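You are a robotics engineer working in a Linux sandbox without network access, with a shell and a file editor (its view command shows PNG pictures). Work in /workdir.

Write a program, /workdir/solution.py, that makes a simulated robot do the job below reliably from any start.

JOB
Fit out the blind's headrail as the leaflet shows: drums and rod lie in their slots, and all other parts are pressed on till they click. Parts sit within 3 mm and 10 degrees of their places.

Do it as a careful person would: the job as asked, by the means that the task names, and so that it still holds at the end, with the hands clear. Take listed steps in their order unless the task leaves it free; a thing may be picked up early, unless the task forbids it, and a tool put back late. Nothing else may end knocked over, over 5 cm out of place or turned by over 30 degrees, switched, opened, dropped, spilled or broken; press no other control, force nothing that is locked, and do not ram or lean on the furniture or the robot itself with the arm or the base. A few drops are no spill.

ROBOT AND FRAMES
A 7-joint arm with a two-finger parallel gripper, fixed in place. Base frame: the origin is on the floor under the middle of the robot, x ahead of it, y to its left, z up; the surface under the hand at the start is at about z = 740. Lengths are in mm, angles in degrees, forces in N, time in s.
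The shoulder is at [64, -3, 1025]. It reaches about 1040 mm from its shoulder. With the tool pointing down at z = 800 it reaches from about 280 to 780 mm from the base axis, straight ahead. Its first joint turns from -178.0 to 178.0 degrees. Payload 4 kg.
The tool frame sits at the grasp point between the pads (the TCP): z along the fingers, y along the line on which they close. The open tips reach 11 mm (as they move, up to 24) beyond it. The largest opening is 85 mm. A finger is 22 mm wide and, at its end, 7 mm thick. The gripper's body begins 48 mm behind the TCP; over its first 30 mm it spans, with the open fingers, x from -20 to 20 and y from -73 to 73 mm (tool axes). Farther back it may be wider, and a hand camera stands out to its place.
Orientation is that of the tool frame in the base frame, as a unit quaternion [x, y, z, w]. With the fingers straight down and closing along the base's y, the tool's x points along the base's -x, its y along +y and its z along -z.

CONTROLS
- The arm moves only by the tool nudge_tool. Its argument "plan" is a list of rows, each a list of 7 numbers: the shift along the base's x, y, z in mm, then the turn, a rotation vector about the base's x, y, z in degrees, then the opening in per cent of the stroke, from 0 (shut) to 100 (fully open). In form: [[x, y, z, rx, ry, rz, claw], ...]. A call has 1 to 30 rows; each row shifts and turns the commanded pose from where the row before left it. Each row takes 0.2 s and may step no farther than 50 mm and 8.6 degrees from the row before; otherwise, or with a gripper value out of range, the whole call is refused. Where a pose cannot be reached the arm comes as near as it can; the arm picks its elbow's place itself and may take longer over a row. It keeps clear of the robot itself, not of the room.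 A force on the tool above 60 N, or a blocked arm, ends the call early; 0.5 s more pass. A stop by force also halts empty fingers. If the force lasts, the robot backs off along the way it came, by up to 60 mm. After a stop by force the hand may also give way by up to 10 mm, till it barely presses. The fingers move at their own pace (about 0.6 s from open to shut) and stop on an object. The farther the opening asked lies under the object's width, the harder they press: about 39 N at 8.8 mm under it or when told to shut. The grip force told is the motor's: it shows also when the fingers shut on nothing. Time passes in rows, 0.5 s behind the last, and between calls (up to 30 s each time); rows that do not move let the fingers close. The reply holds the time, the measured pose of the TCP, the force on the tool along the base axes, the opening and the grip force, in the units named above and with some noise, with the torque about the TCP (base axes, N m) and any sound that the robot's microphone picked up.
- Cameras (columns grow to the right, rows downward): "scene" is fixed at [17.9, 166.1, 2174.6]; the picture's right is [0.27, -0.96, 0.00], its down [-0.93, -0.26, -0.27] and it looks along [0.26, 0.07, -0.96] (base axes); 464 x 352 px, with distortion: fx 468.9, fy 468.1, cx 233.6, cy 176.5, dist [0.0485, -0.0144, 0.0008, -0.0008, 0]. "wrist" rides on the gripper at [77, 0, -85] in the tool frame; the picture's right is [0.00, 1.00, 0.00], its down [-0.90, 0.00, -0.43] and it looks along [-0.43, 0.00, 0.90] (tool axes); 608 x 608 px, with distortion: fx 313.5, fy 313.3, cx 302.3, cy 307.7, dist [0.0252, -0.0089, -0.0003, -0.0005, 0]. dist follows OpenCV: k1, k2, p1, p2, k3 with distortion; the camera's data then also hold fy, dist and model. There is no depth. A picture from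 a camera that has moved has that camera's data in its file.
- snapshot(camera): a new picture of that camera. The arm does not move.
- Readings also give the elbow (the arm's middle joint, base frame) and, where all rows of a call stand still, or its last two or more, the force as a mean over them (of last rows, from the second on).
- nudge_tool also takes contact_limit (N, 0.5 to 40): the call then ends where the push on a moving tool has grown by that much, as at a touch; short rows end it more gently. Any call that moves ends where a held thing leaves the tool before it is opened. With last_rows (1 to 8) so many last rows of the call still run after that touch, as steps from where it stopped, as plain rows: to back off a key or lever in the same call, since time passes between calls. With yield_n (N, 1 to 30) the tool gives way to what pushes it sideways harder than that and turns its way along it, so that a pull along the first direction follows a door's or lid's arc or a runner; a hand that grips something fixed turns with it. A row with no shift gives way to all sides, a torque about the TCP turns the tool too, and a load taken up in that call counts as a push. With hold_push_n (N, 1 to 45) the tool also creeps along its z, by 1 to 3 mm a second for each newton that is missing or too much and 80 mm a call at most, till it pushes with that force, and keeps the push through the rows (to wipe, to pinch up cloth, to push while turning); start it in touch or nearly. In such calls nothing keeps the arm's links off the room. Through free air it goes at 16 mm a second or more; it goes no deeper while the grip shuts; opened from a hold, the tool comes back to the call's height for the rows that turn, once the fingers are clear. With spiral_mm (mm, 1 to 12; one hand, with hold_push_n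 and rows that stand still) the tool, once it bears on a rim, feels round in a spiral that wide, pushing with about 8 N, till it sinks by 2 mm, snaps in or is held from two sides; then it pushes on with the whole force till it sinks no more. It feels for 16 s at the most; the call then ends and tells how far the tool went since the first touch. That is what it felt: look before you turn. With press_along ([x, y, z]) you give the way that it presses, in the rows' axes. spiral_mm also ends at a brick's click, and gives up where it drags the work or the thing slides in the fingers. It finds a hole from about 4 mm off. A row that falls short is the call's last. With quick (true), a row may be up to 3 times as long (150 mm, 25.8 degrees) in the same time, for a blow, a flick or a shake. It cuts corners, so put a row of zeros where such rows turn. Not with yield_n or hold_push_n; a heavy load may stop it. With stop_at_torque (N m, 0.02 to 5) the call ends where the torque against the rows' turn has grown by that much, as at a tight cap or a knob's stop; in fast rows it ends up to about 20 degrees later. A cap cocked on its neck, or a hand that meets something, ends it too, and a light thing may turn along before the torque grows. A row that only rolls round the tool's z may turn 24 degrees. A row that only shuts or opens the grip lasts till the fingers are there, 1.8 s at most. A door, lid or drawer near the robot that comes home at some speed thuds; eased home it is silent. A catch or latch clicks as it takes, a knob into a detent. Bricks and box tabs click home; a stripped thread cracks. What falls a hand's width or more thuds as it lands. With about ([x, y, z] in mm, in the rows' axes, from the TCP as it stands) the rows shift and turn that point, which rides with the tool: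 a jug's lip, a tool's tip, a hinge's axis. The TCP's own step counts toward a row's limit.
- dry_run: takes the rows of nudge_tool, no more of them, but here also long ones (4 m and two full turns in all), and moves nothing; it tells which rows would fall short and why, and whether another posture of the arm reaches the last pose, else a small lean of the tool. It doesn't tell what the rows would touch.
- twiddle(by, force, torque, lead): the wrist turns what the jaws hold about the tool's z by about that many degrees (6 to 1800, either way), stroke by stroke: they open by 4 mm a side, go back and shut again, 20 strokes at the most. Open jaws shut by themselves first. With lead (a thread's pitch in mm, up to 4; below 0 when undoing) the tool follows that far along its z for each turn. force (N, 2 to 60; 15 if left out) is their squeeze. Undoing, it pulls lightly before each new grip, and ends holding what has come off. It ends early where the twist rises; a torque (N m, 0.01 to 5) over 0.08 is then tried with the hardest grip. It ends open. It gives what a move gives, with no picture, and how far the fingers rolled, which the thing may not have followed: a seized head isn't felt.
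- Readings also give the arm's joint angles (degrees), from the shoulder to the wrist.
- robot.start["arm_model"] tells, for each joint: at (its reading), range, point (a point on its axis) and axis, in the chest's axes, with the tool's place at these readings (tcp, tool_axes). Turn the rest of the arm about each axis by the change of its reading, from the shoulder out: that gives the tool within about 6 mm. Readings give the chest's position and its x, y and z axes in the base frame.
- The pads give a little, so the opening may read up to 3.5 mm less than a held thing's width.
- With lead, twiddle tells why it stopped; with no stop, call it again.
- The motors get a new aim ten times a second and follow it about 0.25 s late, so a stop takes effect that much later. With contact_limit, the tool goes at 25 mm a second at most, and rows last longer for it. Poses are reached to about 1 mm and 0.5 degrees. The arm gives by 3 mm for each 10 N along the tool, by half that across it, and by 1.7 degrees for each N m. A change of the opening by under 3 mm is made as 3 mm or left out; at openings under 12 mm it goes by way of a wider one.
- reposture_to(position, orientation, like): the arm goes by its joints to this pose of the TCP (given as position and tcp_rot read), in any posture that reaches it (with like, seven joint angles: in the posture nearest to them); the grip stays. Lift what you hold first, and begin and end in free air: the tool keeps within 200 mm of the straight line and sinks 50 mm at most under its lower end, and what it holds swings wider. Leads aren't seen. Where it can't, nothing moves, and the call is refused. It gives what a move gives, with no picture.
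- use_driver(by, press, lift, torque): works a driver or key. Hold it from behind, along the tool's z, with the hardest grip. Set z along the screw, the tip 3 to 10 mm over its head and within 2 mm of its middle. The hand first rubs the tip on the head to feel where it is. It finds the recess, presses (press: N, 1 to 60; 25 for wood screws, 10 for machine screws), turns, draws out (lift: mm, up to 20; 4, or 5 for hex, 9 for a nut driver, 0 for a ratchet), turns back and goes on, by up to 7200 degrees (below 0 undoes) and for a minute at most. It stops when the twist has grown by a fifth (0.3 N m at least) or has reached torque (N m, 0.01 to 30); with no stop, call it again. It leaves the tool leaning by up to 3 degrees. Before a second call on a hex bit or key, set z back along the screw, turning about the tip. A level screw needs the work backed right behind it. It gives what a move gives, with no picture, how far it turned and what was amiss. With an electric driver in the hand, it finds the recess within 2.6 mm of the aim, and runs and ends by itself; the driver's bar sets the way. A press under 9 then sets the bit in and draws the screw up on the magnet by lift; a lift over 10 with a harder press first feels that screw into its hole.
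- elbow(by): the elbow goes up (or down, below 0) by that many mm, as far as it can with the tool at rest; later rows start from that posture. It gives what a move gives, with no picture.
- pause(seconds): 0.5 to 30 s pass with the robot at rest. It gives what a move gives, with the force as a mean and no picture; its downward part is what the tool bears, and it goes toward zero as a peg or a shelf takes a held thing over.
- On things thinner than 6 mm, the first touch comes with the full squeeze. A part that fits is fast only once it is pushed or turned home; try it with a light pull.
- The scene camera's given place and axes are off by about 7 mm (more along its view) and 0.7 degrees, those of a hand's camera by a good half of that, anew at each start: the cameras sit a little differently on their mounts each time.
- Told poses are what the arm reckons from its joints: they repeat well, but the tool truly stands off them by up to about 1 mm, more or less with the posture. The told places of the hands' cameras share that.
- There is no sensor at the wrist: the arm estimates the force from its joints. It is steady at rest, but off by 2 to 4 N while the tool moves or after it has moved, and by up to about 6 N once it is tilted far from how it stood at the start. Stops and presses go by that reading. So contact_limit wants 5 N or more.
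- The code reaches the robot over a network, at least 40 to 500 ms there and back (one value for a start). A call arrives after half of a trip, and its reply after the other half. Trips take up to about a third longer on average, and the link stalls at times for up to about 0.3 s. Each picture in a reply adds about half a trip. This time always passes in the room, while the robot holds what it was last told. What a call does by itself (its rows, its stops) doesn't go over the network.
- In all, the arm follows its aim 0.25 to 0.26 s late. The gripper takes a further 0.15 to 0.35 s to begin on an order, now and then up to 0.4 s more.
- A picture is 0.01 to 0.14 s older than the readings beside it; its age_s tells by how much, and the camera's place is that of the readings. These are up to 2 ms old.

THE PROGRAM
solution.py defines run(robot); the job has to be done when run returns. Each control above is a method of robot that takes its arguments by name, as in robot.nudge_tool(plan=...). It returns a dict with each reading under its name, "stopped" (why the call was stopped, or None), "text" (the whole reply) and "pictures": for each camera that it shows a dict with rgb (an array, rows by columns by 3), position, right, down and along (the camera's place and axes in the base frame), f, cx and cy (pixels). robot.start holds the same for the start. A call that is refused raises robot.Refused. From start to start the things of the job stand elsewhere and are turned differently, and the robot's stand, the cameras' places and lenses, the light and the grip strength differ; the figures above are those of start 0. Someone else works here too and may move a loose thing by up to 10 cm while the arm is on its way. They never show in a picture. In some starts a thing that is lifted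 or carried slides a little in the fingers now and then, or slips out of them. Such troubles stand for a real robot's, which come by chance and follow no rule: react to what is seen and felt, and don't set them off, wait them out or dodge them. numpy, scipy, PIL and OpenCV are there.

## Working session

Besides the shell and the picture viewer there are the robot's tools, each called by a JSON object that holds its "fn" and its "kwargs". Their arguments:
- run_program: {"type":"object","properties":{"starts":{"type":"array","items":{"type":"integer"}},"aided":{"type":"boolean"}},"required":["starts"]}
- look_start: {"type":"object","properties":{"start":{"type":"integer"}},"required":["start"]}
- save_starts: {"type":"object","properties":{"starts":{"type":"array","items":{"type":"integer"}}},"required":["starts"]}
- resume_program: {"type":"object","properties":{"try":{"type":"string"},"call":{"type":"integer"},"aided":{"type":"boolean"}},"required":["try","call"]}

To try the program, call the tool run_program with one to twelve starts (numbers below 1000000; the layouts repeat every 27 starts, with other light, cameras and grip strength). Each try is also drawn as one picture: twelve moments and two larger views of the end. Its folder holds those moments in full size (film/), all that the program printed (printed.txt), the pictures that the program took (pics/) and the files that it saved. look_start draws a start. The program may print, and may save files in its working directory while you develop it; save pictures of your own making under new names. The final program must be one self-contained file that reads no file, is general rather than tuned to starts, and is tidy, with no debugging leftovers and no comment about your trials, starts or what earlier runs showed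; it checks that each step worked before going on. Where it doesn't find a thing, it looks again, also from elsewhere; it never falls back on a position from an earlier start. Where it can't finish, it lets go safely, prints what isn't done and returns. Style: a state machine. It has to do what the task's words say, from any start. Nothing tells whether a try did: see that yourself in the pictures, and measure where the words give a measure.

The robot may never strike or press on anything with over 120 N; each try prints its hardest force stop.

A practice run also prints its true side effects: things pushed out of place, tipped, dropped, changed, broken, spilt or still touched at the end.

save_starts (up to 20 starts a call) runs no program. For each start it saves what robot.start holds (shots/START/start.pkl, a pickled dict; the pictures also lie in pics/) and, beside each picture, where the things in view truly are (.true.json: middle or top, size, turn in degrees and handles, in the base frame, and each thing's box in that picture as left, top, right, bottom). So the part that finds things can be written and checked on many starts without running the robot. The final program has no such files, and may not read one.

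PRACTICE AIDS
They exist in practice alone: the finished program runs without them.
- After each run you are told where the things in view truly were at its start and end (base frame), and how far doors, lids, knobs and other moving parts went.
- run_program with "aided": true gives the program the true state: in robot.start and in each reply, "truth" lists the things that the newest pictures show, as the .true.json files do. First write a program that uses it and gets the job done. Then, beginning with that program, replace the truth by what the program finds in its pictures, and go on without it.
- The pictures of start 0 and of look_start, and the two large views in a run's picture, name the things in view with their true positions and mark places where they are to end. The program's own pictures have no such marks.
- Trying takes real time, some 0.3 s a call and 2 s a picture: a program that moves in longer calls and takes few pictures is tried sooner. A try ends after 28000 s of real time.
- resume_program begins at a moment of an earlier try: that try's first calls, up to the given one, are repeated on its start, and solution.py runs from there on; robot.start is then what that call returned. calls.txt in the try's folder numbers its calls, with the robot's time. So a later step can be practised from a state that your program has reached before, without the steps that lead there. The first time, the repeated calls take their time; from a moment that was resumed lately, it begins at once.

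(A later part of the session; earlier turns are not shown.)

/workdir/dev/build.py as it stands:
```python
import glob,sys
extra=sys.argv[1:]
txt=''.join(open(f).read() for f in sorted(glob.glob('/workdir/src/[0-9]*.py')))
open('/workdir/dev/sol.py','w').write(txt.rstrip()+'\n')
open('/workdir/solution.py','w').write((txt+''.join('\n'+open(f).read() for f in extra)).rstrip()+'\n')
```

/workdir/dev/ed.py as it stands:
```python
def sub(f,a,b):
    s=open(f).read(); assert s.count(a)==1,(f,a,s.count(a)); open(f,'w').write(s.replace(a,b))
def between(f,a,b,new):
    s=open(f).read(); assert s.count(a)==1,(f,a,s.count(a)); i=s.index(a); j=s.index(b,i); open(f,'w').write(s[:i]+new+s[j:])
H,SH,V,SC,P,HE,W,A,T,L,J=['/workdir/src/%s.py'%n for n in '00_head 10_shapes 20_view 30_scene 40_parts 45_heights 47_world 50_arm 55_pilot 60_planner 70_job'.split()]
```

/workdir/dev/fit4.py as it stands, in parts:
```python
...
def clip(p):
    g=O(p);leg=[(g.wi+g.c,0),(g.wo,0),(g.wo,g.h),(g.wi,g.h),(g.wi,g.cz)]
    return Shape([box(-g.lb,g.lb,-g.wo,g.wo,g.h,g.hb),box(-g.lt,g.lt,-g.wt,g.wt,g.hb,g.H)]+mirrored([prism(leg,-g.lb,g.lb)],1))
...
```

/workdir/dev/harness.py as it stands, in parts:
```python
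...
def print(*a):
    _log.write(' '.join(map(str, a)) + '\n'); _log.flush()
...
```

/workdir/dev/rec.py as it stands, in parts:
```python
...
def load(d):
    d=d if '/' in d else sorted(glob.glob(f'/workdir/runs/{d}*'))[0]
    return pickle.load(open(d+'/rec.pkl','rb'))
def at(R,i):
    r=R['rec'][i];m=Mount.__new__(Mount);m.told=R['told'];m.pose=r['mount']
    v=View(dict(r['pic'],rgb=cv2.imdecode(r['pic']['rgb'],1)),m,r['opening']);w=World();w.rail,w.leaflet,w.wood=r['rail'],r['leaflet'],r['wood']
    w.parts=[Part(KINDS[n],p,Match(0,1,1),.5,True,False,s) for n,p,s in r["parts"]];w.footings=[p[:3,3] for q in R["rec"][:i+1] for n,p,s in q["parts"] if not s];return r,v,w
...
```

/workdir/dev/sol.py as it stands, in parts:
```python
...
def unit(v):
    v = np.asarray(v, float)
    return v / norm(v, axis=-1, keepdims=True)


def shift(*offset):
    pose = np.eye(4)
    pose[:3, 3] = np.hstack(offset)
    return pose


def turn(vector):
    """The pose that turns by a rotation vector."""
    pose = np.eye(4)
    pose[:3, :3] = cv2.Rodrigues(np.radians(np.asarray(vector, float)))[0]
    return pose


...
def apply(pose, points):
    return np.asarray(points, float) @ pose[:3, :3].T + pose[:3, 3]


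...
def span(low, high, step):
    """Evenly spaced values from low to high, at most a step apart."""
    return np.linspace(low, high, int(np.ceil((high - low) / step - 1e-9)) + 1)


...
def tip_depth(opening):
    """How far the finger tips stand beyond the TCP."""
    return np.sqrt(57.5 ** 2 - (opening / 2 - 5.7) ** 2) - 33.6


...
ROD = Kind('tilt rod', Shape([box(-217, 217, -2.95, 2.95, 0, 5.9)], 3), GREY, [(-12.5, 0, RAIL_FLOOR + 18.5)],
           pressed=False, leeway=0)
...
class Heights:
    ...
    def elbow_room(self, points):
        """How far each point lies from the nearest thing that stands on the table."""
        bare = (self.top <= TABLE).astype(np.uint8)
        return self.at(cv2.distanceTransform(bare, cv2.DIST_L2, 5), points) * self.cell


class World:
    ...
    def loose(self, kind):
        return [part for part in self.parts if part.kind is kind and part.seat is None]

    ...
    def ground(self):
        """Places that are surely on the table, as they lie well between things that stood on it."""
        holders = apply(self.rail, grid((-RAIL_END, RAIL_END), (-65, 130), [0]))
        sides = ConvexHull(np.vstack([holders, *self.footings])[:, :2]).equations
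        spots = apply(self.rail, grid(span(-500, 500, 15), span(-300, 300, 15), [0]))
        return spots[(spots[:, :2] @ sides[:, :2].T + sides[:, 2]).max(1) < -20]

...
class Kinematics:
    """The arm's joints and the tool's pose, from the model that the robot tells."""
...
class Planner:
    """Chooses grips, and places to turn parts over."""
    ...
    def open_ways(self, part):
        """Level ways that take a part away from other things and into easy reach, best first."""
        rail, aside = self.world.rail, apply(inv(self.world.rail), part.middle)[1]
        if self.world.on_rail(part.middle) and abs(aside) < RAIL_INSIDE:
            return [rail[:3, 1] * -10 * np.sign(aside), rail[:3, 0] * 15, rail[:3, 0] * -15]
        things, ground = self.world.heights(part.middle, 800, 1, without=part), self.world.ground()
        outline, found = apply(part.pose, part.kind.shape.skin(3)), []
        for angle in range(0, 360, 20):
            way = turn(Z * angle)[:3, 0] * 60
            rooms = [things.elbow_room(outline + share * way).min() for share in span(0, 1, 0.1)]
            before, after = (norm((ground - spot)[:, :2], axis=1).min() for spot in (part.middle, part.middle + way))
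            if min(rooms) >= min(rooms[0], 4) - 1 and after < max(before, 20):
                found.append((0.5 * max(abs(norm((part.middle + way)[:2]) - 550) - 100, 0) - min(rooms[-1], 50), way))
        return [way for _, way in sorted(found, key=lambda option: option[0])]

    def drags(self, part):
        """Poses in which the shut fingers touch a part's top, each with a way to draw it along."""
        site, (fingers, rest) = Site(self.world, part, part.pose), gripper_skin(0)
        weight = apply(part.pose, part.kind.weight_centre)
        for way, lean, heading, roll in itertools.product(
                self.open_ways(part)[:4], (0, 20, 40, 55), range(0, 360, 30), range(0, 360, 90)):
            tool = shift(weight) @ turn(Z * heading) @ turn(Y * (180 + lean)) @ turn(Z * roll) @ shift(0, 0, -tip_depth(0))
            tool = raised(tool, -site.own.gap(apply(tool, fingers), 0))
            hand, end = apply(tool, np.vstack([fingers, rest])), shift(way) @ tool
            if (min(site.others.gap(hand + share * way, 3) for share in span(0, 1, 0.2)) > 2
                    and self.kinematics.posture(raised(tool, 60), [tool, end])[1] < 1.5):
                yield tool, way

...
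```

```bash
cd /workdir; cat src/45_heights.py src/47_world.py src/55_pilot.py
```

```text
# ----------------------------------------------------------------------------------- obstacles

class Heights:
    """A map of the height of the table and of the bodies on it, round a point."""

    def __init__(self, bodies, centre, size, cell, floor=TABLE):
        self.corner, self.cell = np.asarray(centre[:2]) - size / 2, cell
        self.top = np.full((int(size / cell) + 1,) * 2, floor, np.float32)
        self.grown = {}
        for shape, pose in bodies:
            if abs(apply(pose, shape.centre)[:2] - centre[:2]).max() < size / 2 + shape.radius:
                for piece, planes in zip(shape.pieces, shape.planes):
                    self.add(apply(pose, piece.reshape(-1, 3)), planes @ inv(pose))

    def add(self, corners, planes):
        cells = (corners[:, :2] - self.corner) / self.cell
        low = np.clip(np.floor(cells.min(0)), 0, len(self.top)).astype(int)
        high = np.clip(np.ceil(cells.max(0)) + 1, 0, len(self.top)).astype(int)
        if (high > low).all():
            mask = np.zeros(high - low, np.uint8)
            outline = cv2.convexHull(((cells - low)[:, ::-1] * 8).round().astype(np.int32))
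            cv2.fillConvexPoly(mask, outline, 1, shift=3)
            places = (np.argwhere(mask) + low) * self.cell + self.corner
            roofs = planes[planes[:, 2] > 0.3]
            height = (-(places @ roofs[:, :2].T + roofs[:, 3]) / roofs[:, 2]).min(1, initial=corners[:, 2].max())
            window = self.top[low[0]:high[0], low[1]:high[1]]
            window[mask > 0] = np.maximum(window[mask > 0], height)

    def at(self, values, points):
        cells = np.clip(((points[:, :2] - self.corner) / self.cell + 0.5).astype(int), 0, len(self.top) - 1)
        return values[cells[:, 0], cells[:, 1]]

    def gap(self, points, margin):
        """How far some points could sink before they come within a margin of something."""
        if margin not in self.grown:
            self.grown[margin] = cv2.dilate(self.top, disc(2 * round(margin / self.cell)))
        return (points[:, 2] - self.at(self.grown[margin], points)).min()

    def settle(self, pose, reach, width):
        """The pose in which a bar comes to rest that reaches so far to either side of its middle."""
        along = span(1, reach, 2)
        left, right = (np.max([self.at(self.top, apply(pose, grid(side * along, [y], [0])))
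                               for y in (-width, 0, width)], axis=0) for side in (-1, 1))
        slopes = (right - left[:, None]) / (along + along[:, None])
        middles = right - slopes * along
        return (raised(pose, middles.max() - pose[2, 3])
                @ turn(Y * -np.degrees(np.arctan(slopes.flat[middles.argmax()]))))

    def elbow_room(self, points):
        """How far each point lies from the nearest thing that stands on the table."""
        bare = (self.top <= TABLE).astype(np.uint8)
        return self.at(cv2.distanceTransform(bare, cv2.DIST_L2, 5), points) * self.cell


class World:
    """What is known of the things on the table."""

    def __init__(self):
        self.rail = self.leaflet = self.wood = None
        self.parts = []             # without the one in the hand
        self.footings = []          # places where parts were seen to lie on the table

    def bodies(self, without=None):
        return [(RAIL, self.rail), (RESTS, self.rail), (LEAFLET, self.leaflet)] + [
            part.body for part in self.parts if part is not without]

    def near(self, point, without=None):
        """The bodies that could hide something at a point."""
        return [(shape, pose) for shape, pose in self.bodies(without)
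                if norm(apply(pose, shape.centre) - point) < shape.radius + 90]

    def heights(self, centre, size, cell, without=None, floor=TABLE):
        """Until the leaflet is found, it could stand anywhere."""
        if self.leaflet is None:
            return Heights([], centre, size, cell, TABLE + LEAFLET.corners[:, 2].max())
        return Heights(self.bodies(without) + [(LEAFLET_SPACE, self.leaflet)], centre, size, cell, floor)

    def loose(self, kind):
        return [part for part in self.parts if part.kind is kind and part.seat is None]

    def open_seats(self, kinds=ORDER):
        filled = {(part.kind, part.seat) for part in self.parts}
        return [(kind, seat) for kind in kinds for seat in kind.seats if (kind, seat) not in filled]

    @property
    def clicks_due(self):
        return sum(part.kind.pressed for part in self.parts if part.seat)

    def topmost(self):
        """The fitted parts, but for the rod, that no other part sits on."""
        return list({part.seat[:2]: part for kind in SMALL for part in self.parts
                     if part.kind is kind and part.seat}.values())

    def missing(self, kind):
        return len(self.loose(kind)) < len(self.open_seats([kind]))

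    def on_rail(self, point):
        return (abs(apply(inv(self.rail), point)[:2]) < (RAIL_END + 10, 42)).all()

    def ground(self):
        """Places that are surely on the table, as they lie well between things that stood on it."""
        holders = apply(self.rail, grid((-RAIL_END, RAIL_END), (-65, 130), [0]))
        sides = ConvexHull(np.vstack([holders, *self.footings])[:, :2]).equations
        spots = apply(self.rail, grid(span(-500, 500, 15), span(-300, 300, 15), [0]))
        return spots[(spots[:, :2] @ sides[:, :2].T + sides[:, 2]).max(1) < -20]

    def learn_wood(self, views):
        spots = apply(self.rail, grid(span(-400, 400, 20), span(-160, 140, 20), [0]))
        self.wood = np.median(np.vstack([
            read(view.logarithm, view.project(spots)[None])[0][view.shows(spots, self.bodies() + view.hand)]
            for view in views]), axis=0)

    def evidence(self, view, held=()):
        return Evidence(view, self.wood, view.cover([*view.hand, *held], 3),
                        view.cover(self.bodies()[:2], 2))

    def explained(self, view, colour):
        """The pixels in which known things account for a colour. A part may have fallen on fitted ones."""
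        return view.cover([(LEAFLET, self.leaflet)] + [
            part.body for part in self.parts if not (part.seat and part.kind.plain) or part.kind.colour is colour], 3)

    def observe(self, view, held=()):
        """Bring the loose parts up to date with a view. Held is a list with the body in the hand."""
        evidence = self.evidence(view, held)
        wanted = [kind for kind in SMALL if len(self.open_seats([kind])) > sum(shape is kind.shape for shape, _ in held)]
        self.parts = [part for part in self.parts if part.seat or part.kind in (*wanted, ROD)]
        for part in [part for kind in wanted for part in self.loose(kind)]:
            self.review(evidence, part)
        explained = view.cover(self.bodies()[2:], 3)
        for colour in COLOURS:
            kinds, tried = [kind for kind in wanted if kind.colour is colour], []
            while kinds and (pixels := [pixel for pixel in evidence.blobs(colour, explained) if
                                        self.within_range(view, pixel) and all(norm(pixel - p) > 6 for p in tried)]):
                tried.append(pixels[0])
                spot = view.at_height(pixels[0], TABLE + 15)
                part = evidence.identify(kinds, pixels[0], self.near(spot), explained)[0]
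                part.clarity = evidence.clarity(part)
                if self.is_new(part) and self.credible(part) and evidence.stands_out(part, explained):
                    self.parts.append(part)
                    self.footings += [part.middle] * bool(part.match.edges > 0.6)
                    explained |= view.cover([part.body], 3)

    def study(self, part, views):
        """Find a part anew, by comparing the likeliest ways for it to lie in all of some close
        views. Returns it, or None if it is not there."""
        self.parts.remove(part)
        colour, others = part.kind.colour, self.near(part.middle)
        kinds = [kind for kind in SMALL if kind.colour is colour and self.open_seats([kind])]
        sights, rivals = [], [part] * (not part.rough)
        for view in views:
            evidence, explained = self.evidence(view), self.explained(view, colour)
            sights.append((evidence, evidence.odds_left(colour, explained)))
            rivals += evidence.identify(kinds, view.project(part.middle), others, explained)[:4]

        def verdict(rival, spread):
            seen = [evidence.refine(rival, others, spread, odds=odds) for evidence, odds in sights]
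            best = max(seen, key=lambda one: one.match.merit)
            best.match = Match(*np.mean([astuple(one.match) for one in seen], axis=0))
            best.clarity, best.examined, best.rough = 0.9, True, spread is AS_SEEN
            return best

        found = [verdict(rival, ON_TABLE) for rival in distinct(rivals) if self.clash(rival) < 0.03]
        if len(views) > 1 and not any(one.match.edges > 0.6 and one.match.good for one in found):
            for rival in tumbled(part.kind, sights, part.middle, self.rail):
                rival.pose, _ = fit(views, *rival.body, ANYHOW, None, others, (6, 4, 3, 2, 1.5))
                found += [verdict(rival, AS_SEEN)] if self.clash(rival) < 0.1 else []
        found = [one for one in found if one.match.good and one.match.edges > 0.55 * one.rough and self.is_new(one)]
        if not found:
            return None
        best = max(found, key=lambda one: one.match.merit * (one.match.edges - 0.1 * one.rough))
        if best.rough and (rest := best.kind.settled(best.pose)) is not None:
            best.pose, best.rough = fit(views, best.kind.shape, rest, ON_TABLE, None, others)[0], False
        self.parts.append(best)
        return best

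    def orient_brace(self, brace, views):
        """A brace is nearly square. Its underside is the one between the two chamfers."""
        others = self.near(brace.middle, brace)
        cuts = sum(chamfers(view, brace, others) for view in views)
        quarters = np.argmax(cuts + np.roll(cuts, -1) + [0.3, 0, 0, 0])
        if quarters:
            pose = turned(brace.pose, brace.pose[:3, 0] * 90 * quarters, brace.middle)
            brace.pose = (fit(views, BRACE.shape, pose, AS_SEEN, None, others) if brace.rough else
                          fit(views, BRACE.shape, BRACE.grounded(pose), ON_TABLE, None, others))[0]

    def suspect(self, view, kind, point, empty_spots):
        """Take the largest patch of a kind's colour on the rail near a point for such a part."""
        for pixel in self.evidence(view).blobs(kind.colour, self.explained(view, kind.colour)):
            spot = view.at_height(pixel, TABLE + 45)
            if (self.on_rail(spot) and norm((spot - point)[:2]) < 120
                    and sum(norm((spot - empty)[:2]) < 20 for empty in empty_spots) < 2):
                self.parts.append(Part(kind, shift(spot - kind.shape.centre), Match(0, 0, 0), rough=True))
                return

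    def within_range(self, view, pixel):
        """Whether a pixel shows the table, and from near enough."""
        spot = view.at_height(pixel, TABLE + 15)
        x, y, _ = apply(inv(self.rail), spot)
        return abs(x) < 660 and y > -245 and norm(spot - view.eye) < 520 and view.frames(spot, 20)

    def clash(self, part):
        """The share of a part's surface that would lie within the fixtures."""
        points = apply(inv(self.rail) @ part.pose, part.kind.shape.surface[0][::10])
        return (RAIL.contains(points) | RESTS.contains(points)).mean()

    def is_new(self, part):
        return all(norm(other.middle - part.middle) > 9 for other in self.parts if other.kind is part.kind)

    def credible(self, part):
        """Whether a part is there. Over the fixtures, whose shadows are grey, more proof is needed."""
        if self.clash(part) > 0.03 and (part.kind.colour is GREY or part.match.colour < 0.5):
            return False
        return part.clarity > 0.15 and (part.match.good or part.match.edges > 0.3 and part.match.colour > 0.15)

    def review(self, evidence, part):
        """Keep a part where a view bears it out, else forget it so that it is found anew."""
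        clarity = evidence.clarity(part)
        if clarity > max(0.35, 0.5 * part.clarity):
            seen = evidence.refine(part, self.near(part.middle, part), AS_SEEN if part.rough else ON_TABLE)
            if seen.match.good:
                if clarity > 0.8 * part.clarity or norm(seen.middle - part.middle) > 4:
                    part.pose, part.match, part.clarity = seen.pose, seen.match, clarity
            elif clarity > 0.9 * part.clarity or seen.match.colour < 0:
                self.parts.remove(part)

    def steel(self, view):
        """About 1 on steel, however it shines, and 0 on wood and on the things that are known."""
        blue = ((view.logarithm - self.wood) @ [-1, 0, 1] / 0.35).astype(np.float32)
        return np.clip(blue, -0.3, 1.2) * ~view.cover([(RAIL, self.rail), *self.bodies()[2:], *view.hand], 3)

    def locate_rod(self, views):
        """Find the rod anew by its top face. The first view has to show it. Its height is that at
        which the other views show it, and at which each of its halves rests on something."""
        self.parts = [part for part in self.parts if part.kind is not ROD]
        images = [(view, self.steel(view)) for view in views]
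        score, bar = search_bar(images[:1], apply(self.rail, [0, 60, 22]), 2, 434, (0,), 5)
        if score < 0.3:
            return None
        things = self.heights(bar[:3, 3], 800, 2)

        def steel(poses, line):
            points = np.array([apply(pose, line) for pose in poses])
            return sum(read(image, view.project(points)).mean(1) for view, image in images)

        def gaps(pose):
            return np.array([things.gap(apply(pose, grid(side * span(0, 217, 4), [0], [-6])), 4) for side in (-1, 1)])

        ends = views[0].project(apply(bar, [-217 * X, 217 * X]))
        left, right = ([views[0].at_height(end, TABLE + h) for h in span(6, 66, 2)] for end in ends)
        poses = [frame((a + b) / 2, np.cross(b - a, bar[:3, 1]), b - a) for a in left for b in right]
        inner, outer = (grid(span(-200, 200, 10), across, [0]) for across in ((-2, 0, 2), (-6, -5, 5, 6)))
        bar = poses[np.argmax(steel(poses, inner) - steel(poses, outer) - [0.03 * norm(gaps(pose), 1) for pose in poses])]
        poses, tips = [bar @ shift(x, 0, 0) for x in span(-60, 60, 0.5)], grid([-1, 1], [0], [0])
        inner, outer = (np.vstack([tips * (217 + side * x) for x in span(1, 15, 1)]) for side in (-1, 1))
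        bar = poses[np.argmax(steel(poses, inner) - steel(poses, outer))]
        for _ in range(4 if abs(gaps(bar)).max() < 7 else 0):
            left, right = gaps(bar)
            bar = raised(bar, -(left + right) / 2) @ turn(Y * np.degrees((right - left) / 350))
        bar = bar @ shift(0, 0, -6)
        pose, support = fit(views, ROD.shape, bar, (2, 3, 0.02, 0.01, 0.01, 1), bar, self.bodies(), (3, 2, 2, 1.5))
        self.parts.append(Part(ROD, pose, Match(0, support.mean(), score)))
        return self.parts[-1]

    def locate_rod_in_rail(self, views, aside=(), least_edges=0):
        """The rod hardly shows in the rail, so the ways in which it could rest there are compared:
        in its seat, shifted onto the tilt gear or the cord lock, and with its ends so far aside."""
        self.parts = [part for part in self.parts if part.kind is not ROD]
        seat, things = self.rail @ shift(ROD.seats[0]), self.heights(self.rail[:3, 3], 640, 0.5)
        poses = [seat] + [things.settle(seat @ shift(x, 0, 0), 217, 2) for x in (5, 10, -8)]
        poses += [things.settle(seat @ shift(0, (a + b) / 2, 0) @ turn(Z * np.degrees((b - a) / 434)), 217, 2)
                  for a, b in itertools.product(aside, aside)]
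        supports = [np.hstack([fit([view], ROD.shape, pose, (2, 1, 1, 0.01, 0.2, 0.1), seat, self.bodies(),
                                   (3, 2, 2, 1.5))[1] for view in views]).mean() for pose in poses]
        best = np.argmax(supports + 0.08 * (np.arange(len(poses)) == 0))
        if supports[best] >= least_edges:
            self.parts.append(Part(ROD, poses[best], Match(0, supports[best], 0), examined=True, rough=True)
                              if best else Part(ROD, seat, seat=ROD.seats[0]))

class Pilot:
    """Takes the hand, and what it holds, through free air."""

    FLOOR = TABLE + 50          # a part that has been moved unseen could stand this high
    NOTHING = np.empty((0, 3))

    def __init__(self, arm, world):
        self.arm, self.world, self.kinematics = arm, world, arm.kinematics

    def clear(self, heights, joints, load, pose=None):
        """Whether the forearm, the hand and its load keep off everything in a posture."""
        tool, points, _ = self.kinematics.forward(joints)
        hand = np.vstack([*gripper_skin(round(self.arm.opening)), load])
        forearm = np.linspace(points[3], points[5], 8)[:, None] + grid(*[(-45, 0, 45)] * 2, [-55])
        return heights.gap(np.vstack([apply(tool if pose is None else pose, hand), *forearm]), 8) > 12

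    def legs(self, heights, start, end, load):
        """The postures at which a clear way by the joints is cut into nearly straight legs."""
        path = np.linspace(start, end, int(abs(end - start).max() / 3) + 2)
        if not all(self.clear(heights, joints, load) for joints in path[1:]):
            return None
        places = np.array([self.kinematics.forward(joints)[0][:3, 3] for joints in path])
        stops, first = [], 0
        for last in range(2, len(path)):
            bow = places[first:last + 1] - np.linspace(places[first], places[last], last - first + 1)
            if norm(bow, axis=1).max() > 90 or bow[:, 2].min() < -25:
                first = last - 1
                stops.append(path[first])
        return stops + [end]

    def route(self, heights, end, load):
        """The postures on a clear way, for which the shoulder draws the hand up if need be."""
        start, lift = self.arm.joints, np.array([0, -1, 0, 0, 0, 0.5, 0])
        if not self.clear(heights, end, load):
            return None
        for first, last in ((0, 0), (8, 0), (0, 8), (8, 8), (18, 18), (30, 30), (45, 45)):
            corners = [start] + [start + first * lift] * (first > 0) + [end + last * lift] * (last > 0) + [end]
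            stops = []
            for a, b in zip(corners, corners[1:]):
                legs = self.legs(heights, a, b, load) if b[1] > self.kinematics.limits[1, 0] else None
                if legs is None:
                    break
                stops += legs
            else:
                return stops
        return None

    def direct(self, heights, goal, then, load):
        """A path straight to a pose, raised where it has to be, if the arm's posture allows it."""
        hand = np.vstack([*gripper_skin(round(self.arm.opening)), load])
        for path in straight_paths(self.arm.aim, goal):
            lifts = [0] + [max(24 - heights.gap(apply(pose, hand), 30), 0) for pose in path[:-1]] + [0]
            lifts = np.max([lifts, lifts[1:] + [0], [0] + lifts[:-1]], axis=0)
            path = [raised(pose, lift) for pose, lift in zip([self.arm.aim, *path], lifts)] + [goal]
            postures, strain = self.kinematics.follow(self.arm.joints, [*path, *then])
            if strain < 1.6 and lifts.max() < 120 and all(
                    self.clear(heights, joints, load, pose) for joints, pose in zip(postures[1:], path[1:])):
                return path
        return None

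    def travel(self, goal, then=(), load=NOTHING):
        """Go to a pose, in a posture that suits the path to follow. Tells whether the arm got there."""
        arm, heights = self.arm, self.world.heights(np.zeros(3), 2400, 4, floor=self.FLOOR)
        path = self.direct(heights, goal, then, load)
        if path and (not arm.move(*path) or norm(difference(arm.pose, goal)) < 6):
            return not arm.stopped
        joints, _ = self.kinematics.posture(goal, then)
        stops = self.route(heights, joints, load) if joints is not None else None
        return stops is not None and all(map(arm.swing, stops[:-1])) and arm.swing(joints, goal)

    def over(self, tool, load=NOTHING, clearance=24, floor=FLOOR):
        """The pose straight above another in which the hand and its load are clear of everything."""
        points = apply(tool, np.vstack([*gripper_skin(round(self.arm.opening)), load]))
        gap = self.world.heights(tool[:3, 3], 800, 3, floor=floor).gap(points, 12)
        return raised(tool, max(clearance - gap, 0))

    def rise(self, load=NOTHING):
        """Go straight up into free air."""
        return self.arm.move(self.over(self.arm.aim, load), pace=12)

    def viewpoints(self, target, distance, turns=(0, 40, -40, 90, -90), leans=(0, 15, -15, 30, -30, 45), way=None):
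        """Tool poses from which the hand camera has a target clear of the fingers, easiest first.
        The fingers lean along a way, by default away from the robot."""
        way = unit((target - self.kinematics.shoulder) * [1, 1, 0]) if way is None else way
        eye = self.arm.mount.pose[:3, 3]
        for lean, yaw in sorted(itertools.product(leans, turns), key=lambda o: 15 * leans.index(o[0]) + 4 * turns.index(o[1])):
            pose = turn(np.cross(way, Z) * lean) @ turn(Z * yaw) @ frame(np.zeros(3), -Z, way)
            pose = shift(target - apply(pose, eye + distance * unit([-0.14, 0, 1]))) @ pose
            if self.kinematics.posture(pose)[1] < 1.5:
                yield pose

    def look_at(self, target, distance, **ways):
        """A view of a target from about this far, or from farther where that is blocked."""
        for farther in (0, 60, 140):
            for pose in self.viewpoints(target, distance + farther, **ways):
                if self.travel(pose):
                    return self.arm.look()
        return None
```

```bash
cd /workdir; cat src/50_arm.py; cat dev/harness.py dev/stress2.py; cat dev/t60.py dev/t61.py dev/rec.py
```

```text
# ----------------------------------------------------------------------------------------- arm

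class Kinematics:
    """The arm's joints and the tool's pose, from the model that the robot tells."""

    def __init__(self, start):
        model = start['arm_model']
        chest = np.eye(4)
        chest[:3] = np.c_[np.transpose(start['chest axes']), start['chest position']]
        self.zero, self.limits = np.array(model['at']), np.array(model['range'])
        self.limits[0] = -135, 100      # the robot's body stands behind the arm, to its left
        self.points = apply(chest, model['point'])
        self.axes = unit(model['axis']) @ chest[:3, :3].T
        axes = np.array(model['tool_axes'])
        self.tool = chest @ frame(model['tcp'], axes[2], axes[0])
        self.shoulder = self.points[1]
        self.wrist = apply(inv(self.tool), self.points[5])

    def forward(self, joints):
        """The tool's pose, and the place and axis of each joint."""
        rotation, offset, points, axes = np.eye(3), np.zeros(3), [], []
        for axis, point, angle in zip(self.axes, self.points, np.radians(joints - self.zero)):
            points.append(rotation @ point + offset)
            axes.append(rotation @ axis)
            rotation = rotation @ cv2.Rodrigues(axis * angle)[0]
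            offset = points[-1] - rotation @ point
        pose = np.eye(4)
        pose[:3] = np.c_[rotation, offset]
        return pose @ self.tool, np.array(points), np.array(axes)

    def solve(self, goal, joints):
        """The joints near these that reach a pose with the upper arm's roll kept, or None."""
        joints, free = np.array(joints, float), [0, 1, 3, 4, 5, 6]
        for _ in range(30):
            pose, points, axes = self.forward(joints)
            error = np.r_[(goal - pose)[:3, 3] / 300,
                          cv2.Rodrigues(goal[:3, :3] @ pose[:3, :3].T)[0].ravel()]
            if norm(error) < 1e-3:
                return (joints + 180) % 360 - 180
            rates = np.c_[np.cross(axes, pose[:3, 3] - points) / 300, axes][free].T
            step = rates.T @ np.linalg.solve(rates @ rates.T + 1e-3 * np.eye(6), error)
            joints[free] += np.degrees(step * min(1, 0.8 / abs(step).max()))
        return None

    def strain(self, joints):
        """How awkward a posture is: near a limit, stretched out, or with a straight wrist."""
        if joints is None:
            return np.inf
        room = np.minimum(joints - self.limits[:, 0], self.limits[:, 1] - joints)
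        if room.min() < 4 or joints[3] < 12:
            return np.inf
        return (np.maximum(20 - room, 0).sum() + max(35 - joints[3], 0)
                + max(20 - abs(joints[5]), 0) + 0.2 * abs(joints[2])) / 20

    def within_reach(self, goal):
        wrist = apply(goal, self.wrist) - self.shoulder
        return norm(wrist) < 730 and norm(wrist[:2]) > 230

    def follow(self, joints, path):
        """The postures along a path of poses, and the greatest strain on it."""
        postures, strain = [], self.strain(joints)
        for pose in path:
            joints, before = self.solve(pose, joints), joints
            strain = max(strain, self.strain(joints))
            if strain == np.inf or abs(joints - before).max() > 50:
                return postures, np.inf
            postures.append(joints)
        return postures, strain

    def posture(self, goal, then=()):
        """The easiest joints for a pose from which the arm can go on along a path, and their strain."""
        best = None, np.inf
        if all(self.within_reach(pose) for pose in (goal, *then)):
            wrist = apply(goal, self.wrist) - self.points[0]
            heading = np.degrees(np.arctan2(wrist[1], wrist[0])) * self.axes[0, 2]
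            for roll in (0, 25, -25, 50, -50):
                joints = self.solve(goal, [heading, 35, roll, 85, 0, 60, 0])
                if joints is None:
                    continue
                flipped = (joints * [1, 1, 1, 1, 1, -1, 1] + [0, 0, 0, 0, 180, 0, 180] + 180) % 360 - 180
                for joints in (joints, self.solve(goal, flipped)):
                    if self.strain(joints) < best[1]:
                        best = min(best, (joints, self.follow(joints, then)[1]), key=lambda option: option[1])
                if best[1] < 0.3 + 0.01 * abs(roll):
                    break
        return best


def straight_paths(start, end):
    """Poses along the straight line between two, turning the short way round and the long way."""
    line = [pose[:3, 1] * [1, 1, 0] for pose in (start, end)]
    short = np.degrees(np.arctan2(np.cross(*line)[2], np.dot(*line)))
    for yaw in (short, short - 360 * np.sign(short)):
        way = difference(start, moved(end, np.r_[0, 0, 0, -yaw * Z]))
        count = int(max(norm(way[:3]) / 60, (abs(yaw) + norm(way[3:])) / 15)) + 1
        yield [moved(moved(start, share * way), np.r_[0, 0, 0, share * yaw * Z])
               for share in np.arange(1, count + 1) / count]


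class Arm:
    """The robot's controls, and what its last reply told."""

    STROKE = 85.2

    def __init__(self, robot):
        self.robot, self.kinematics = robot, Kinematics(robot.start)
        self.claw = 100.0
        self.clicks = 0             # those heard, less the pops of parts that came off again
        self.note(robot.start)
        self.aim = self.pose        # the commanded pose, from which the rows count
        self.mount = Mount(self.pose, robot.start['pictures']['wrist'])

    def note(self, reply):
        self.pose = shift(reply['position'])
        self.pose[:3, :3] = Rotation.from_quat(reply['tcp_rot']).as_matrix()
        self.joints, self.opening = np.array(reply['joint angles']), reply['opening']
        self.force = np.array(reply.get('mean force', reply['force']))
        self.stopped = reply['stopped']
        heard = reply['text'].partition('heard:')[2].partition('\n')[0]
        self.clicks += heard.count('snap') + heard.count('click') - heard.count('pop')

    def run(self, steps, **options):
        """Run rows of shifts and turns. Tells whether they ran to their end."""
        for first in range(0, len(steps), 30):
            rows = [[float(value) for value in (*step, self.claw)] for step in steps[first:first + 30]]
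            self.note(self.robot.nudge_tool(plan=rows, **options))
            for step in steps[first:first + 30]:
                self.aim = moved(self.aim, np.asarray(step, float))
            if self.stopped:
                self.aim = self.pose
                return False
        return True

    def move(self, *path, pace=30, rest=0, **options):
        """Go straight from pose to pose, by at most pace mm a row. The commanded pose creeps away
        from the sum of the rows, the more the longer they are, so the readings correct it."""
        steps = []
        for start, goal in zip((self.aim, *path), path):
            way = difference(start, goal)
            count = int(max(norm(way[:3]) / pace, norm(way[3:]) / 6)) + 1
            steps += [way / count] * count
        finished = self.run(steps + [np.zeros(6)] * rest, **options)
        trust = min(0.3 + norm(np.sum(np.abs(steps), 0) * [1, 1, 0.2, 5, 5, 5]) / 200, 1)
        self.aim = moved(self.aim, trust * difference(self.aim, self.pose))
        return finished

    def step(self, height, **options):
        """Go straight up, or down."""
        return self.move(raised(self.aim, height), **options)

    def align(self, goal):
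        """Go straight over a pose, at the present height."""
        return self.move(raised(goal, self.aim[2, 3] - goal[2, 3]), rest=1)

    def set_fingers(self, opening):
        """Bring the fingers to an opening, or a little more. At 0 they shut on what is there."""
        self.claw = min(100 * opening / self.STROKE, 100)
        self.run([np.zeros(6)] * 2)
        if self.opening < min(opening, self.STROKE) - 1.5:
            self.claw = min(self.claw + 100 * 3.2 / self.STROKE, 100)
            self.run([np.zeros(6)] * 2)

    def swing(self, joints, goal=None, halvings=3):
        """Go to a posture by the joints, in two halves if the whole way is refused. Tells whether
        the arm got there."""
        goal = self.kinematics.forward(joints)[0] if goal is None else goal
        try:
            self.note(self.robot.reposture_to(
                position=goal[:3, 3].tolist(), like=joints.tolist(),
                orientation=Rotation.from_matrix(goal[:3, :3]).as_quat().tolist()))
        except self.robot.Refused:
            return (halvings > 0 and self.swing((self.joints + joints) / 2, None, halvings - 1)
                    and self.swing(joints, goal, halvings - 1))
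        arrived = norm(difference(self.pose, goal)) < 6
        self.aim = goal if arrived and not self.stopped else self.pose
        return arrived

    def look(self):
        """A new view from the hand. Its camera also tells the tool's pose more finely."""
        view = View(self.robot.snapshot(camera='wrist')['pictures']['wrist'], self.mount, self.opening)
        self.pose = view.tool
        return view


# ---- development harness
import pickle, time, builtins, resource
np.set_printoptions(precision=2, suppress=True, linewidth=200)
_log = open('log.txt', 'w'); _rec = []; _job = [None]; _t = [0]
def print(*a):
    _log.write(' '.join(map(str, a)) + '\n'); _log.flush()
def _f(v): return '[' + ' '.join('%.1f' % x for x in v) + ']'
class _Robot:
    def __init__(s, r): s.r, s.start, s.Refused, s.n, s.pics = r, r.start, r.Refused, 0, 0
    def call(s, name, k):
        s.n += 1
        try: r = getattr(s.r, name)(**k)
        except s.Refused as e: print('    REFUSED', name, e, _f(k.get('position', [])), _f(k.get('like', [])), 'from', _f(_job[0].arm.joints)); raise
        _t[0] = r.get('t', _t[0])
        if name == 'snapshot':
            j = _job[0]; w = j.world
            p = r['pictures'][k['camera']]
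            _rec.append(dict(pic=dict(p, rgb=cv2.imencode('.png', np.asarray(p['rgb'], np.uint8))[1]), truth=r.get('truth'), opening=j.arm.opening, mount=j.arm.mount.pose.copy(), state=j._state, rail=w.rail, leaflet=w.leaflet, wood=w.wood,
                             parts=[(p.kind.name, p.pose, p.seat) for p in w.parts], held=j.held, kind=j.kind and j.kind.name, seat=j.seat, n=s.n))
            print('    pic', len(_rec) - 1)
        else:
            what = _f(np.sum(k['plan'], 0)[:6]) + ' c%.0f' % k['plan'][-1][6] if name == 'nudge_tool' else name[:4]
            heard = [l for l in r['text'].split('\n') if 'heard' in l]
            print('    %d %s -> %s F%s o%.1f' % (s.n, what, _f(r['position']), _f(r.get('mean force', r['force'])), r['opening']), (r['stopped'] or '')[:90], *heard)
        return r
    def __getattr__(s, name): return lambda **k: s.call(name, k)
def _wrap(name):
    f = getattr(Job, name)
    def g(self):
        self._state = name; t = time.process_time()
        print(name.upper(), 't=%.0f' % _t[0], self.kind.name if self.kind else '', self.seat or '')
        r = f(self)
        if name == 'approach':
            p = self.plan; T = self.part.pose @ p.grip.tool
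            print('  plan', 'seat' if p.seat else 'table', 'axis', _f(p.grip.tool[:3, 1]), 'lean %.0f>%.0f' % (angle_between(T[:3, 2], -Z), angle_between((p.target @ p.grip.tool)[:3, 2], -Z)), 'tip', _f(apply(p.grip.tool, [0, 0, tip_depth(p.grip.width)])), 'w%.1f' % p.grip.width, 'slack', p.room.slack, 'flat' if p.grip.flat else 'PINCH', 'edges %.2f' % self.part.match.edges, 'path', len(p.path))
        if time.process_time() - t > 5: print('  cpu %.0f' % (time.process_time() - t))
        return r
    setattr(Job, name, g)
for _s in State:
    if hasattr(Job, _s.value): _wrap(_s.value)
_hp = Evidence.held_part
def _tr(self, part, *a, **k):
    p = _hp(self, part, *a, **k); T = inv(self.view.tool)
    print('  track', _f(difference(T @ part.pose, T @ p.pose)), 'edges %.2f colour %.2f' % (p.match.edges, p.match.colour)); return p
Evidence.held_part = _tr
_ras = Job.rail_as_seen
def _rs(self, *a, **k):
    r = _ras(self, *a, **k); S = shift(self.seat)
    print('  rail', _f(difference(S, inv(self.world.rail) @ r @ S))); return r
Job.rail_as_seen = _rs
_fit = fit
def fit(views, shape, pose, spread, *a, **k):
    r = _fit(views, shape, pose, spread, *a, **k)
    if _job[0]._state in ('verify', 'inspect') and shape is not RAIL: print('  verify', _f(difference(pose, r[0])), 'support %.2f' % r[1].mean(), len(r[1]))
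    return r
def run(robot):
    import traceback
    job = _job[0] = Job(_Robot(robot)); job._state = ''
    try: job.run()
    except Exception: print(traceback.format_exc()); builtins.print(traceback.format_exc()[-600:])
    finally:
        pickle.dump(dict(rec=_rec, told=job.arm.mount.told, start={k: v for k, v in robot.start.items() if k != 'pictures'}), open('rec.pkl', 'wb'))
        builtins.print('left', len(job.world.open_seats()), 'troubles', sum(job.troubles.values()), 'cpu %.0f' % time.process_time(), 'MB', resource.getrusage(resource.RUSAGE_SELF).ru_maxrss >> 10)
_study = World.study
def _st(self, part, views):
    ok = _study(self, part, views); p = ok
    print("  study", bool(ok), *([p.kind.name, 'rough' * p.rough, 'at', _f(apply(inv(self.rail), p.middle)), 'up', _f(p.up), 'was', _f(part.up), 'moved %.1f' % norm(p.middle - part.middle), 'edges %.2f colour %.2f' % (p.match.edges, p.match.colour)] if ok else []))
    return ok
World.study = _st
_park = Job.park
def _pk(self):
    for x in (-200, 0, 200): self.pilot.look_at(apply(self.world.rail, [x, 0, 40]), 200)
    return _park(self)
Job.park = _pk
_ch = chamfers
def chamfers(*a):
    c = _ch(*a); print('  chamfers', _f(c)); return c
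# ---- practice: unclick parts, force drags, drop the rod on the table
_done = set()
def _once(self, what, p):
    key = what, self.kind.name, self.seat
    rng = np.random.default_rng([int(abs(self.world.rail[0, 3]) * 0.2), int(abs(self.world.leaflet[1, 3]) * .1), len(self.world.open_seats()), len(what)])
    if key in _done: return None
    _done.add(key)
    return rng if rng.random() < p else None
_press = Job.press
def _pr(self, idle):
    ok = _press(self, idle)
    if ok and self.held is not None and _once(self, 'unclick', 0.4):
        print('UNCLICK', self.kind.name); arm = self.arm; n = arm.clicks; z = arm.aim.copy()
        for _ in range(8):
            if arm.clicks < n: break
            arm.run([[0, 0, 1, 0, 0, 0]] * 2 + [np.zeros(6)] * 2)
        arm.move(raised(z, 1.5), pace=1, contact_limit=5)
    return ok
Job.press = _pr
_ap = Job.approach
def _apr(self):
    if self.kind is not ROD and _once(self, 'drag', 0.2):
        print('FORCED DRAG', _f(apply(inv(self.world.rail), self.part.middle))); return State.DRAG
    return _ap(self)
Job.approach = _apr
_ca = Job.carry
def _car(self):
    rng = self.kind is ROD and _once(self, 'rod', 1)
    if rng:
        off = self.world.rail[:3, :2] @ [rng.uniform(-30, 30), rng.choice([-45, -10, 30])]
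        print('DROP ROD', _f(off)); self.arm.move(turned(shift(off) @ self.arm.aim, Z * rng.uniform(-8, 8), self.arm.aim[:3, 3]))
        self.arm.set_fingers(self.width + 5); self.arm.run([np.zeros(6)] * 3); self.arm.set_fingers(0); self.check_hold()
    return _ca(self)
Job.carry = _car
from rec import *
import sol
for run,i,kind in (('025_start163',78,DRUM),('025_start166',389,HOOK)):
    R=load(run);r,v,w=at(R,i);K=Kinematics(R['start']);pl=Planner(w,K)
    p=min(w.loose(kind),key=lambda p:abs(apply(inv(w.rail),p.middle)[1])+abs(apply(inv(w.rail),p.middle)[0])*.01);p.rough=True
    if kind is HOOK:
        r2,v2,w2=at(R,388);vs=[at(R,387)[1],v2];w=w2;pl=Planner(w,K);p=min(w.loose(kind),key=lambda p:abs(apply(inv(w.rail),p.middle)[1]));p=w.study(p,vs)
    print(run,apply(inv(w.rail),p.middle),p.up)
    for room in (Room(4,0.5,1),Room(3,0,0.5),Room(2,0,0)):
        sol.ROOMS=(room,);t=time.time()
        ps=list(itertools.islice(pl.plans(p,kind.seats[0]),3))
        print(room,[(q.grip.flat,round(q.grip.width,1),apply(inv(w.rail)@p.pose@q.grip.tool,[0,0,tip_depth(q.grip.width)]),(inv(w.rail)@p.pose@q.grip.tool)[:3,1]) for q in ps],round(time.time()-t))
from rec import *
R=load('025_start161')
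for i in (150,len(R['rec'])-1):
    r,v,w=at(R,i);K=Kinematics(R['start']);pl=Planner(w,K)
    print(w.clicks_due)
    for p in w.topmost():
        T=inv(w.rail)@pl.touches(p)[0];print(p.kind.name,p.seat,apply(T,[0,0,tip_depth(0)]),T[:3,1])
from util import *
KINDS={k.name:k for k in ORDER}
def load(d):
    d=d if '/' in d else sorted(glob.glob(f'/workdir/runs/{d}*'))[0]
    return pickle.load(open(d+'/rec.pkl','rb'))
def at(R,i):
    r=R['rec'][i];m=Mount.__new__(Mount);m.told=R['told'];m.pose=r['mount']
    v=View(dict(r['pic'],rgb=cv2.imdecode(r['pic']['rgb'],1)),m,r['opening']);w=World();w.rail,w.leaflet,w.wood=r['rail'],r['leaflet'],r['wood']
    w.parts=[Part(KINDS[n],p,Match(0,1,1),.5,True,False,s) for n,p,s in r["parts"]];w.footings=[p[:3,3] for q in R["rec"][:i+1] for n,p,s in q["parts"] if not s];return r,v,w
def crop(im,u,h,k=1): 
    c=cv2.getRectSubPix(np.ascontiguousarray(im),(2*h,2*h),tuple(map(float,u)));return cv2.resize(c,None,fx=k,fy=k,interpolation=cv2.INTER_CUBIC) if k!=1 else c
```

```bash
cd /workdir/dev; export OMP_NUM_THREADS=1; python3 - <<'E'
import os
os.system('cd /workdir && python3 dev/build.py')
from rec import *
for run,i in (('026_start169',92),('026_start171',116)):
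    R=load(run);print(len(R['rec']),[(k,r['state']) for k,r in enumerate(R['rec']) if i-6<k<i+6])
    r,v,w=at(R,i);K=Kinematics(R['start']);pl=Planner(w,K)
    p=w.loose(ROD)
    if not p: continue
    p=p[0];print(inv(w.rail)@p.pose, inv(w.rail)@w.leaflet)
    print([inv(w.rail)[:3,:3]@x for x in pl.open_ways(p)])
    g=apply(inv(w.rail),w.ground());print(g.min(0),g.max(0))
E
```

```text
131 [(87, 'approach'), (88, 'recover'), (89, 'examine'), (90, 'examine'), (91, 'examine'), (92, 'examine'), (93, 'examine'), (94, 'examine'), (95, 'examine'), (96, 'examine'), (97, 'examine')]
[[ -1.    -0.    -0.    11.09]
 [  0.    -1.     0.   134.53]
 [ -0.     0.     1.     0.32]
 [  0.     0.     0.     1.  ]] [[  1.     0.05   0.    88.11]
 [ -0.05   1.     0.   165.36]
 [ -0.    -0.     1.     0.54]
 [  0.     0.     0.     1.  ]]
[array([-20.55, -56.37,   0.06]), array([ -0.03, -60.  ,   0.06]), array([ 20.49, -56.39,   0.06]), array([-38.59, -45.94,   0.05]), array([ 38.55, -45.98,   0.05]), array([-51.98, -29.98,   0.03]), array([ 51.95, -30.02,   0.03]), array([-59.09, -10.39,   0.01]), array([ 59.08, -10.45,   0.01]), array([-59.08,  10.45,  -0.01])]
[-395.52 -180.     -0.  ] [395.52 165.     0.  ]
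155 [(111, 'approach'), (112, 'recover'), (113, 'examine'), (114, 'examine'), (115, 'examine'), (116, 'examine'), (117, 'examine'), (118, 'examine'), (119, 'examine'), (120, 'examine'), (121, 'examine')]
[[  1.     0.02   0.    27.54]
 [ -0.02   1.     0.   136.73]
 [ -0.    -0.     1.     0.38]
 [  0.     0.     0.     1.  ]] [[  0.99   0.15   0.    19.25]
 [ -0.15   0.99   0.   211.1 ]
 [  0.    -0.     1.     0.44]
 [  0.     0.     0.     1.  ]]
[array([ -5.25, -59.77,   0.06]), array([ 15.51, -57.96,   0.04]), array([-25.38, -54.37,   0.07]), array([-42.44, -42.41,   0.07]), array([ 34.4 , -49.16,   0.02]), array([-54.39, -25.34,   0.06]), array([-57.95,  15.55,   0.03]), array([ 49.14, -34.43,  -0.01]), array([-59.77,  -5.21,   0.05]), array([ 57.95, -15.55,  -0.03]), array([59.77,  5.21, -0.05]), array([-49.14,  34.43,   0.01]), array([54.39, 25.34, -0.06]), array([-34.4 ,  49.16,  -0.02]), array([42.44, 42.41, -0.07]), array([-15.51,  57.96,  -0.04]), array([25.38, 54.37, -0.07]), array([ 5.25, 59.77, -0.06])]
[-425.37 -165.      0.  ] [395.52 255.     0.  ]
```

```bash
cd /workdir; cp -r src src_v22; cd dev; export OMP_NUM_THREADS=1; python3 - <<'E'
from ed import *
sub(L,"""        for angle in range(0, 360, 20):
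            way = turn(Z * angle)[:3, 0] * 60
            rooms = [things.elbow_room(outline + share * way).min() for share in span(0, 1, 0.1)]
            before, after = (norm((ground - spot)[:, :2], axis=1).min() for spot in (part.middle, part.middle + way))
            if min(rooms) >= min(rooms[0], 4) - 1 and after < max(before, 20):
""","""        for angle, length in itertools.product(range(0, 360, 20), (60, 20)):
            way = turn(Z * angle)[:3, 0] * length
            rooms = [things.elbow_room(outline + share * way).min() for share in span(0, 1, 6 / length)]
            before, after = (norm((ground - spot)[:, :2], axis=1).min() for spot in (part.middle, part.middle + way))
            if min(rooms[1:]) >= np.clip(rooms[0] - 1, 1, 3) and after < max(before, 20):
""")
sub(L,"""        for way, lean, heading, roll in itertools.product(
                self.open_ways(part)[:4], (0, 20, 40, 55), range(0, 360, 30), range(0, 360, 90)):
            tool = shift(weight) @ turn(Z * heading) @ turn(Y * (180 + lean)) @ turn(Z * roll) @ shift(0, 0, -tip_depth(0))
""","""        for ahead, way, lean, heading, roll in itertools.product(
                (0, 7), self.open_ways(part)[:4], (0, 20, 40, 55), range(0, 360, 30), range(0, 360, 90)):
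            tips = shift(weight + ahead * unit(way)) @ turn(Z * heading) @ turn(Y * (180 + lean)) @ turn(Z * roll)
            tool = tips @ shift(0, 0, -tip_depth(0))
""")
E
cd /workdir && python3 dev/build.py; cd dev; python3 - <<'E'
from rec import *
for run,i in (('026_start169',92),('026_start171',116)):
    R=load(run)
    r,v,w=at(R,i);K=Kinematics(R['start']);pl=Planner(w,K)
    p=w.loose(ROD)[0];t=time.time()
    print([inv(w.rail)[:3,:3]@x for x in pl.open_ways(p)][:5],time.time()-t)
    for tool,way in itertools.islice(pl.drags(p),3):
        T=inv(w.rail)@tool;print(apply(T,[0,0,tip_depth(0)]),T[:3,2],T[:3,1],inv(w.rail)[:3,:3]@way,time.time()-t)
E
grep -n "DROP ROD" -A14 /workdir/runs/026_start171*/log.txt | cut -c1-150 | head -40
```

```text
[array([-19.69,   3.48,  -0.  ]), array([19.7 ,  3.46, -0.  ]), array([-59.08,  10.45,  -0.01]), array([-17.32,  10.01,  -0.01])] 1.0541539192199707
[array([-57.95,  15.55,   0.03]), array([-16.38,  11.48,   0.  ]), array([-11.47,  16.39,  -0.01]), array([14.15, 14.14, -0.02]), array([-19.32,   5.18,   0.01])] 0.9171278476715088
[ 21.81 140.76   9.02] [ 0.33 -0.09 -0.94] [-0.26 -0.97  0.  ] [-16.38  11.48   0.  ] 3.15566349029541
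[ 21.81 140.76   9.02] [ 0.33 -0.09 -0.94] [ 0.26  0.97 -0.  ] [-16.38  11.48   0.  ] 3.162092447280884
[ 21.81 140.76   9.02] [-0.33 -0.09 -0.94] [-0.26  0.97 -0.  ] [-16.38  11.48   0.  ] 3.203624963760376
824:DROP ROD [40.6 1.8 0.0]
825-    572 [40.6 1.2 0.0 0.0 -0.0 -0.8] c0 -> [609.2 354.3 869.3] F[0.2 -2.9 -3.7] o6.0 
826-    573 [0.0 0.0 0.0 0.0 0.0 0.0] c13 -> [609.1 354.2 869.4] F[0.4 -2.8 -2.8] o10.8  heard: thud
827-    574 [0.0 0.0 0.0 0.0 0.0 0.0] c13 -> [609.0 354.2 869.2] F[0.3 -2.8 -2.4] o10.8 
828-    575 [0.0 0.0 0.0 0.0 0.0 0.0] c0 -> [609.0 354.2 869.2] F[0.3 -2.9 -2.4] o0.0 
829-tilt rod: it slipped out of the fingers
830-RECOVER t=1227 tilt rod (-12.5, 0, 36.5)
831-    576 [0.0 0.0 0.0 0.0 0.0 0.0] c0 -> [609.1 354.2 869.2] F[0.3 -2.9 -2.4] o0.0 
832-    577 [-108.1 -45.7 243.8 13.4 -1.2 -98.8] c0 -> [501.0 309.3 1114.4] F[0.4 0.2 -1.3] o0.0 
833-    pic 112
834-CHOOSE t=1233 tilt rod (-12.5, 0, 36.5)
835-EXAMINE t=1233 tilt rod (-12.5, 0, 36.5)
836-    579 [-80.0 -51.7 -102.1 11.7 -16.3 0.6] c0 -> [421.6 257.3 1012.7] F[-1.2 -0.2 -2.4] o0.0 
837-    pic 113
838-    581 [4.5 218.1 -149.7 -24.4 25.0 16.7] c0 -> [426.2 475.4 861.9] F[-0.3 -1.9 -1.5] o0.0 
```

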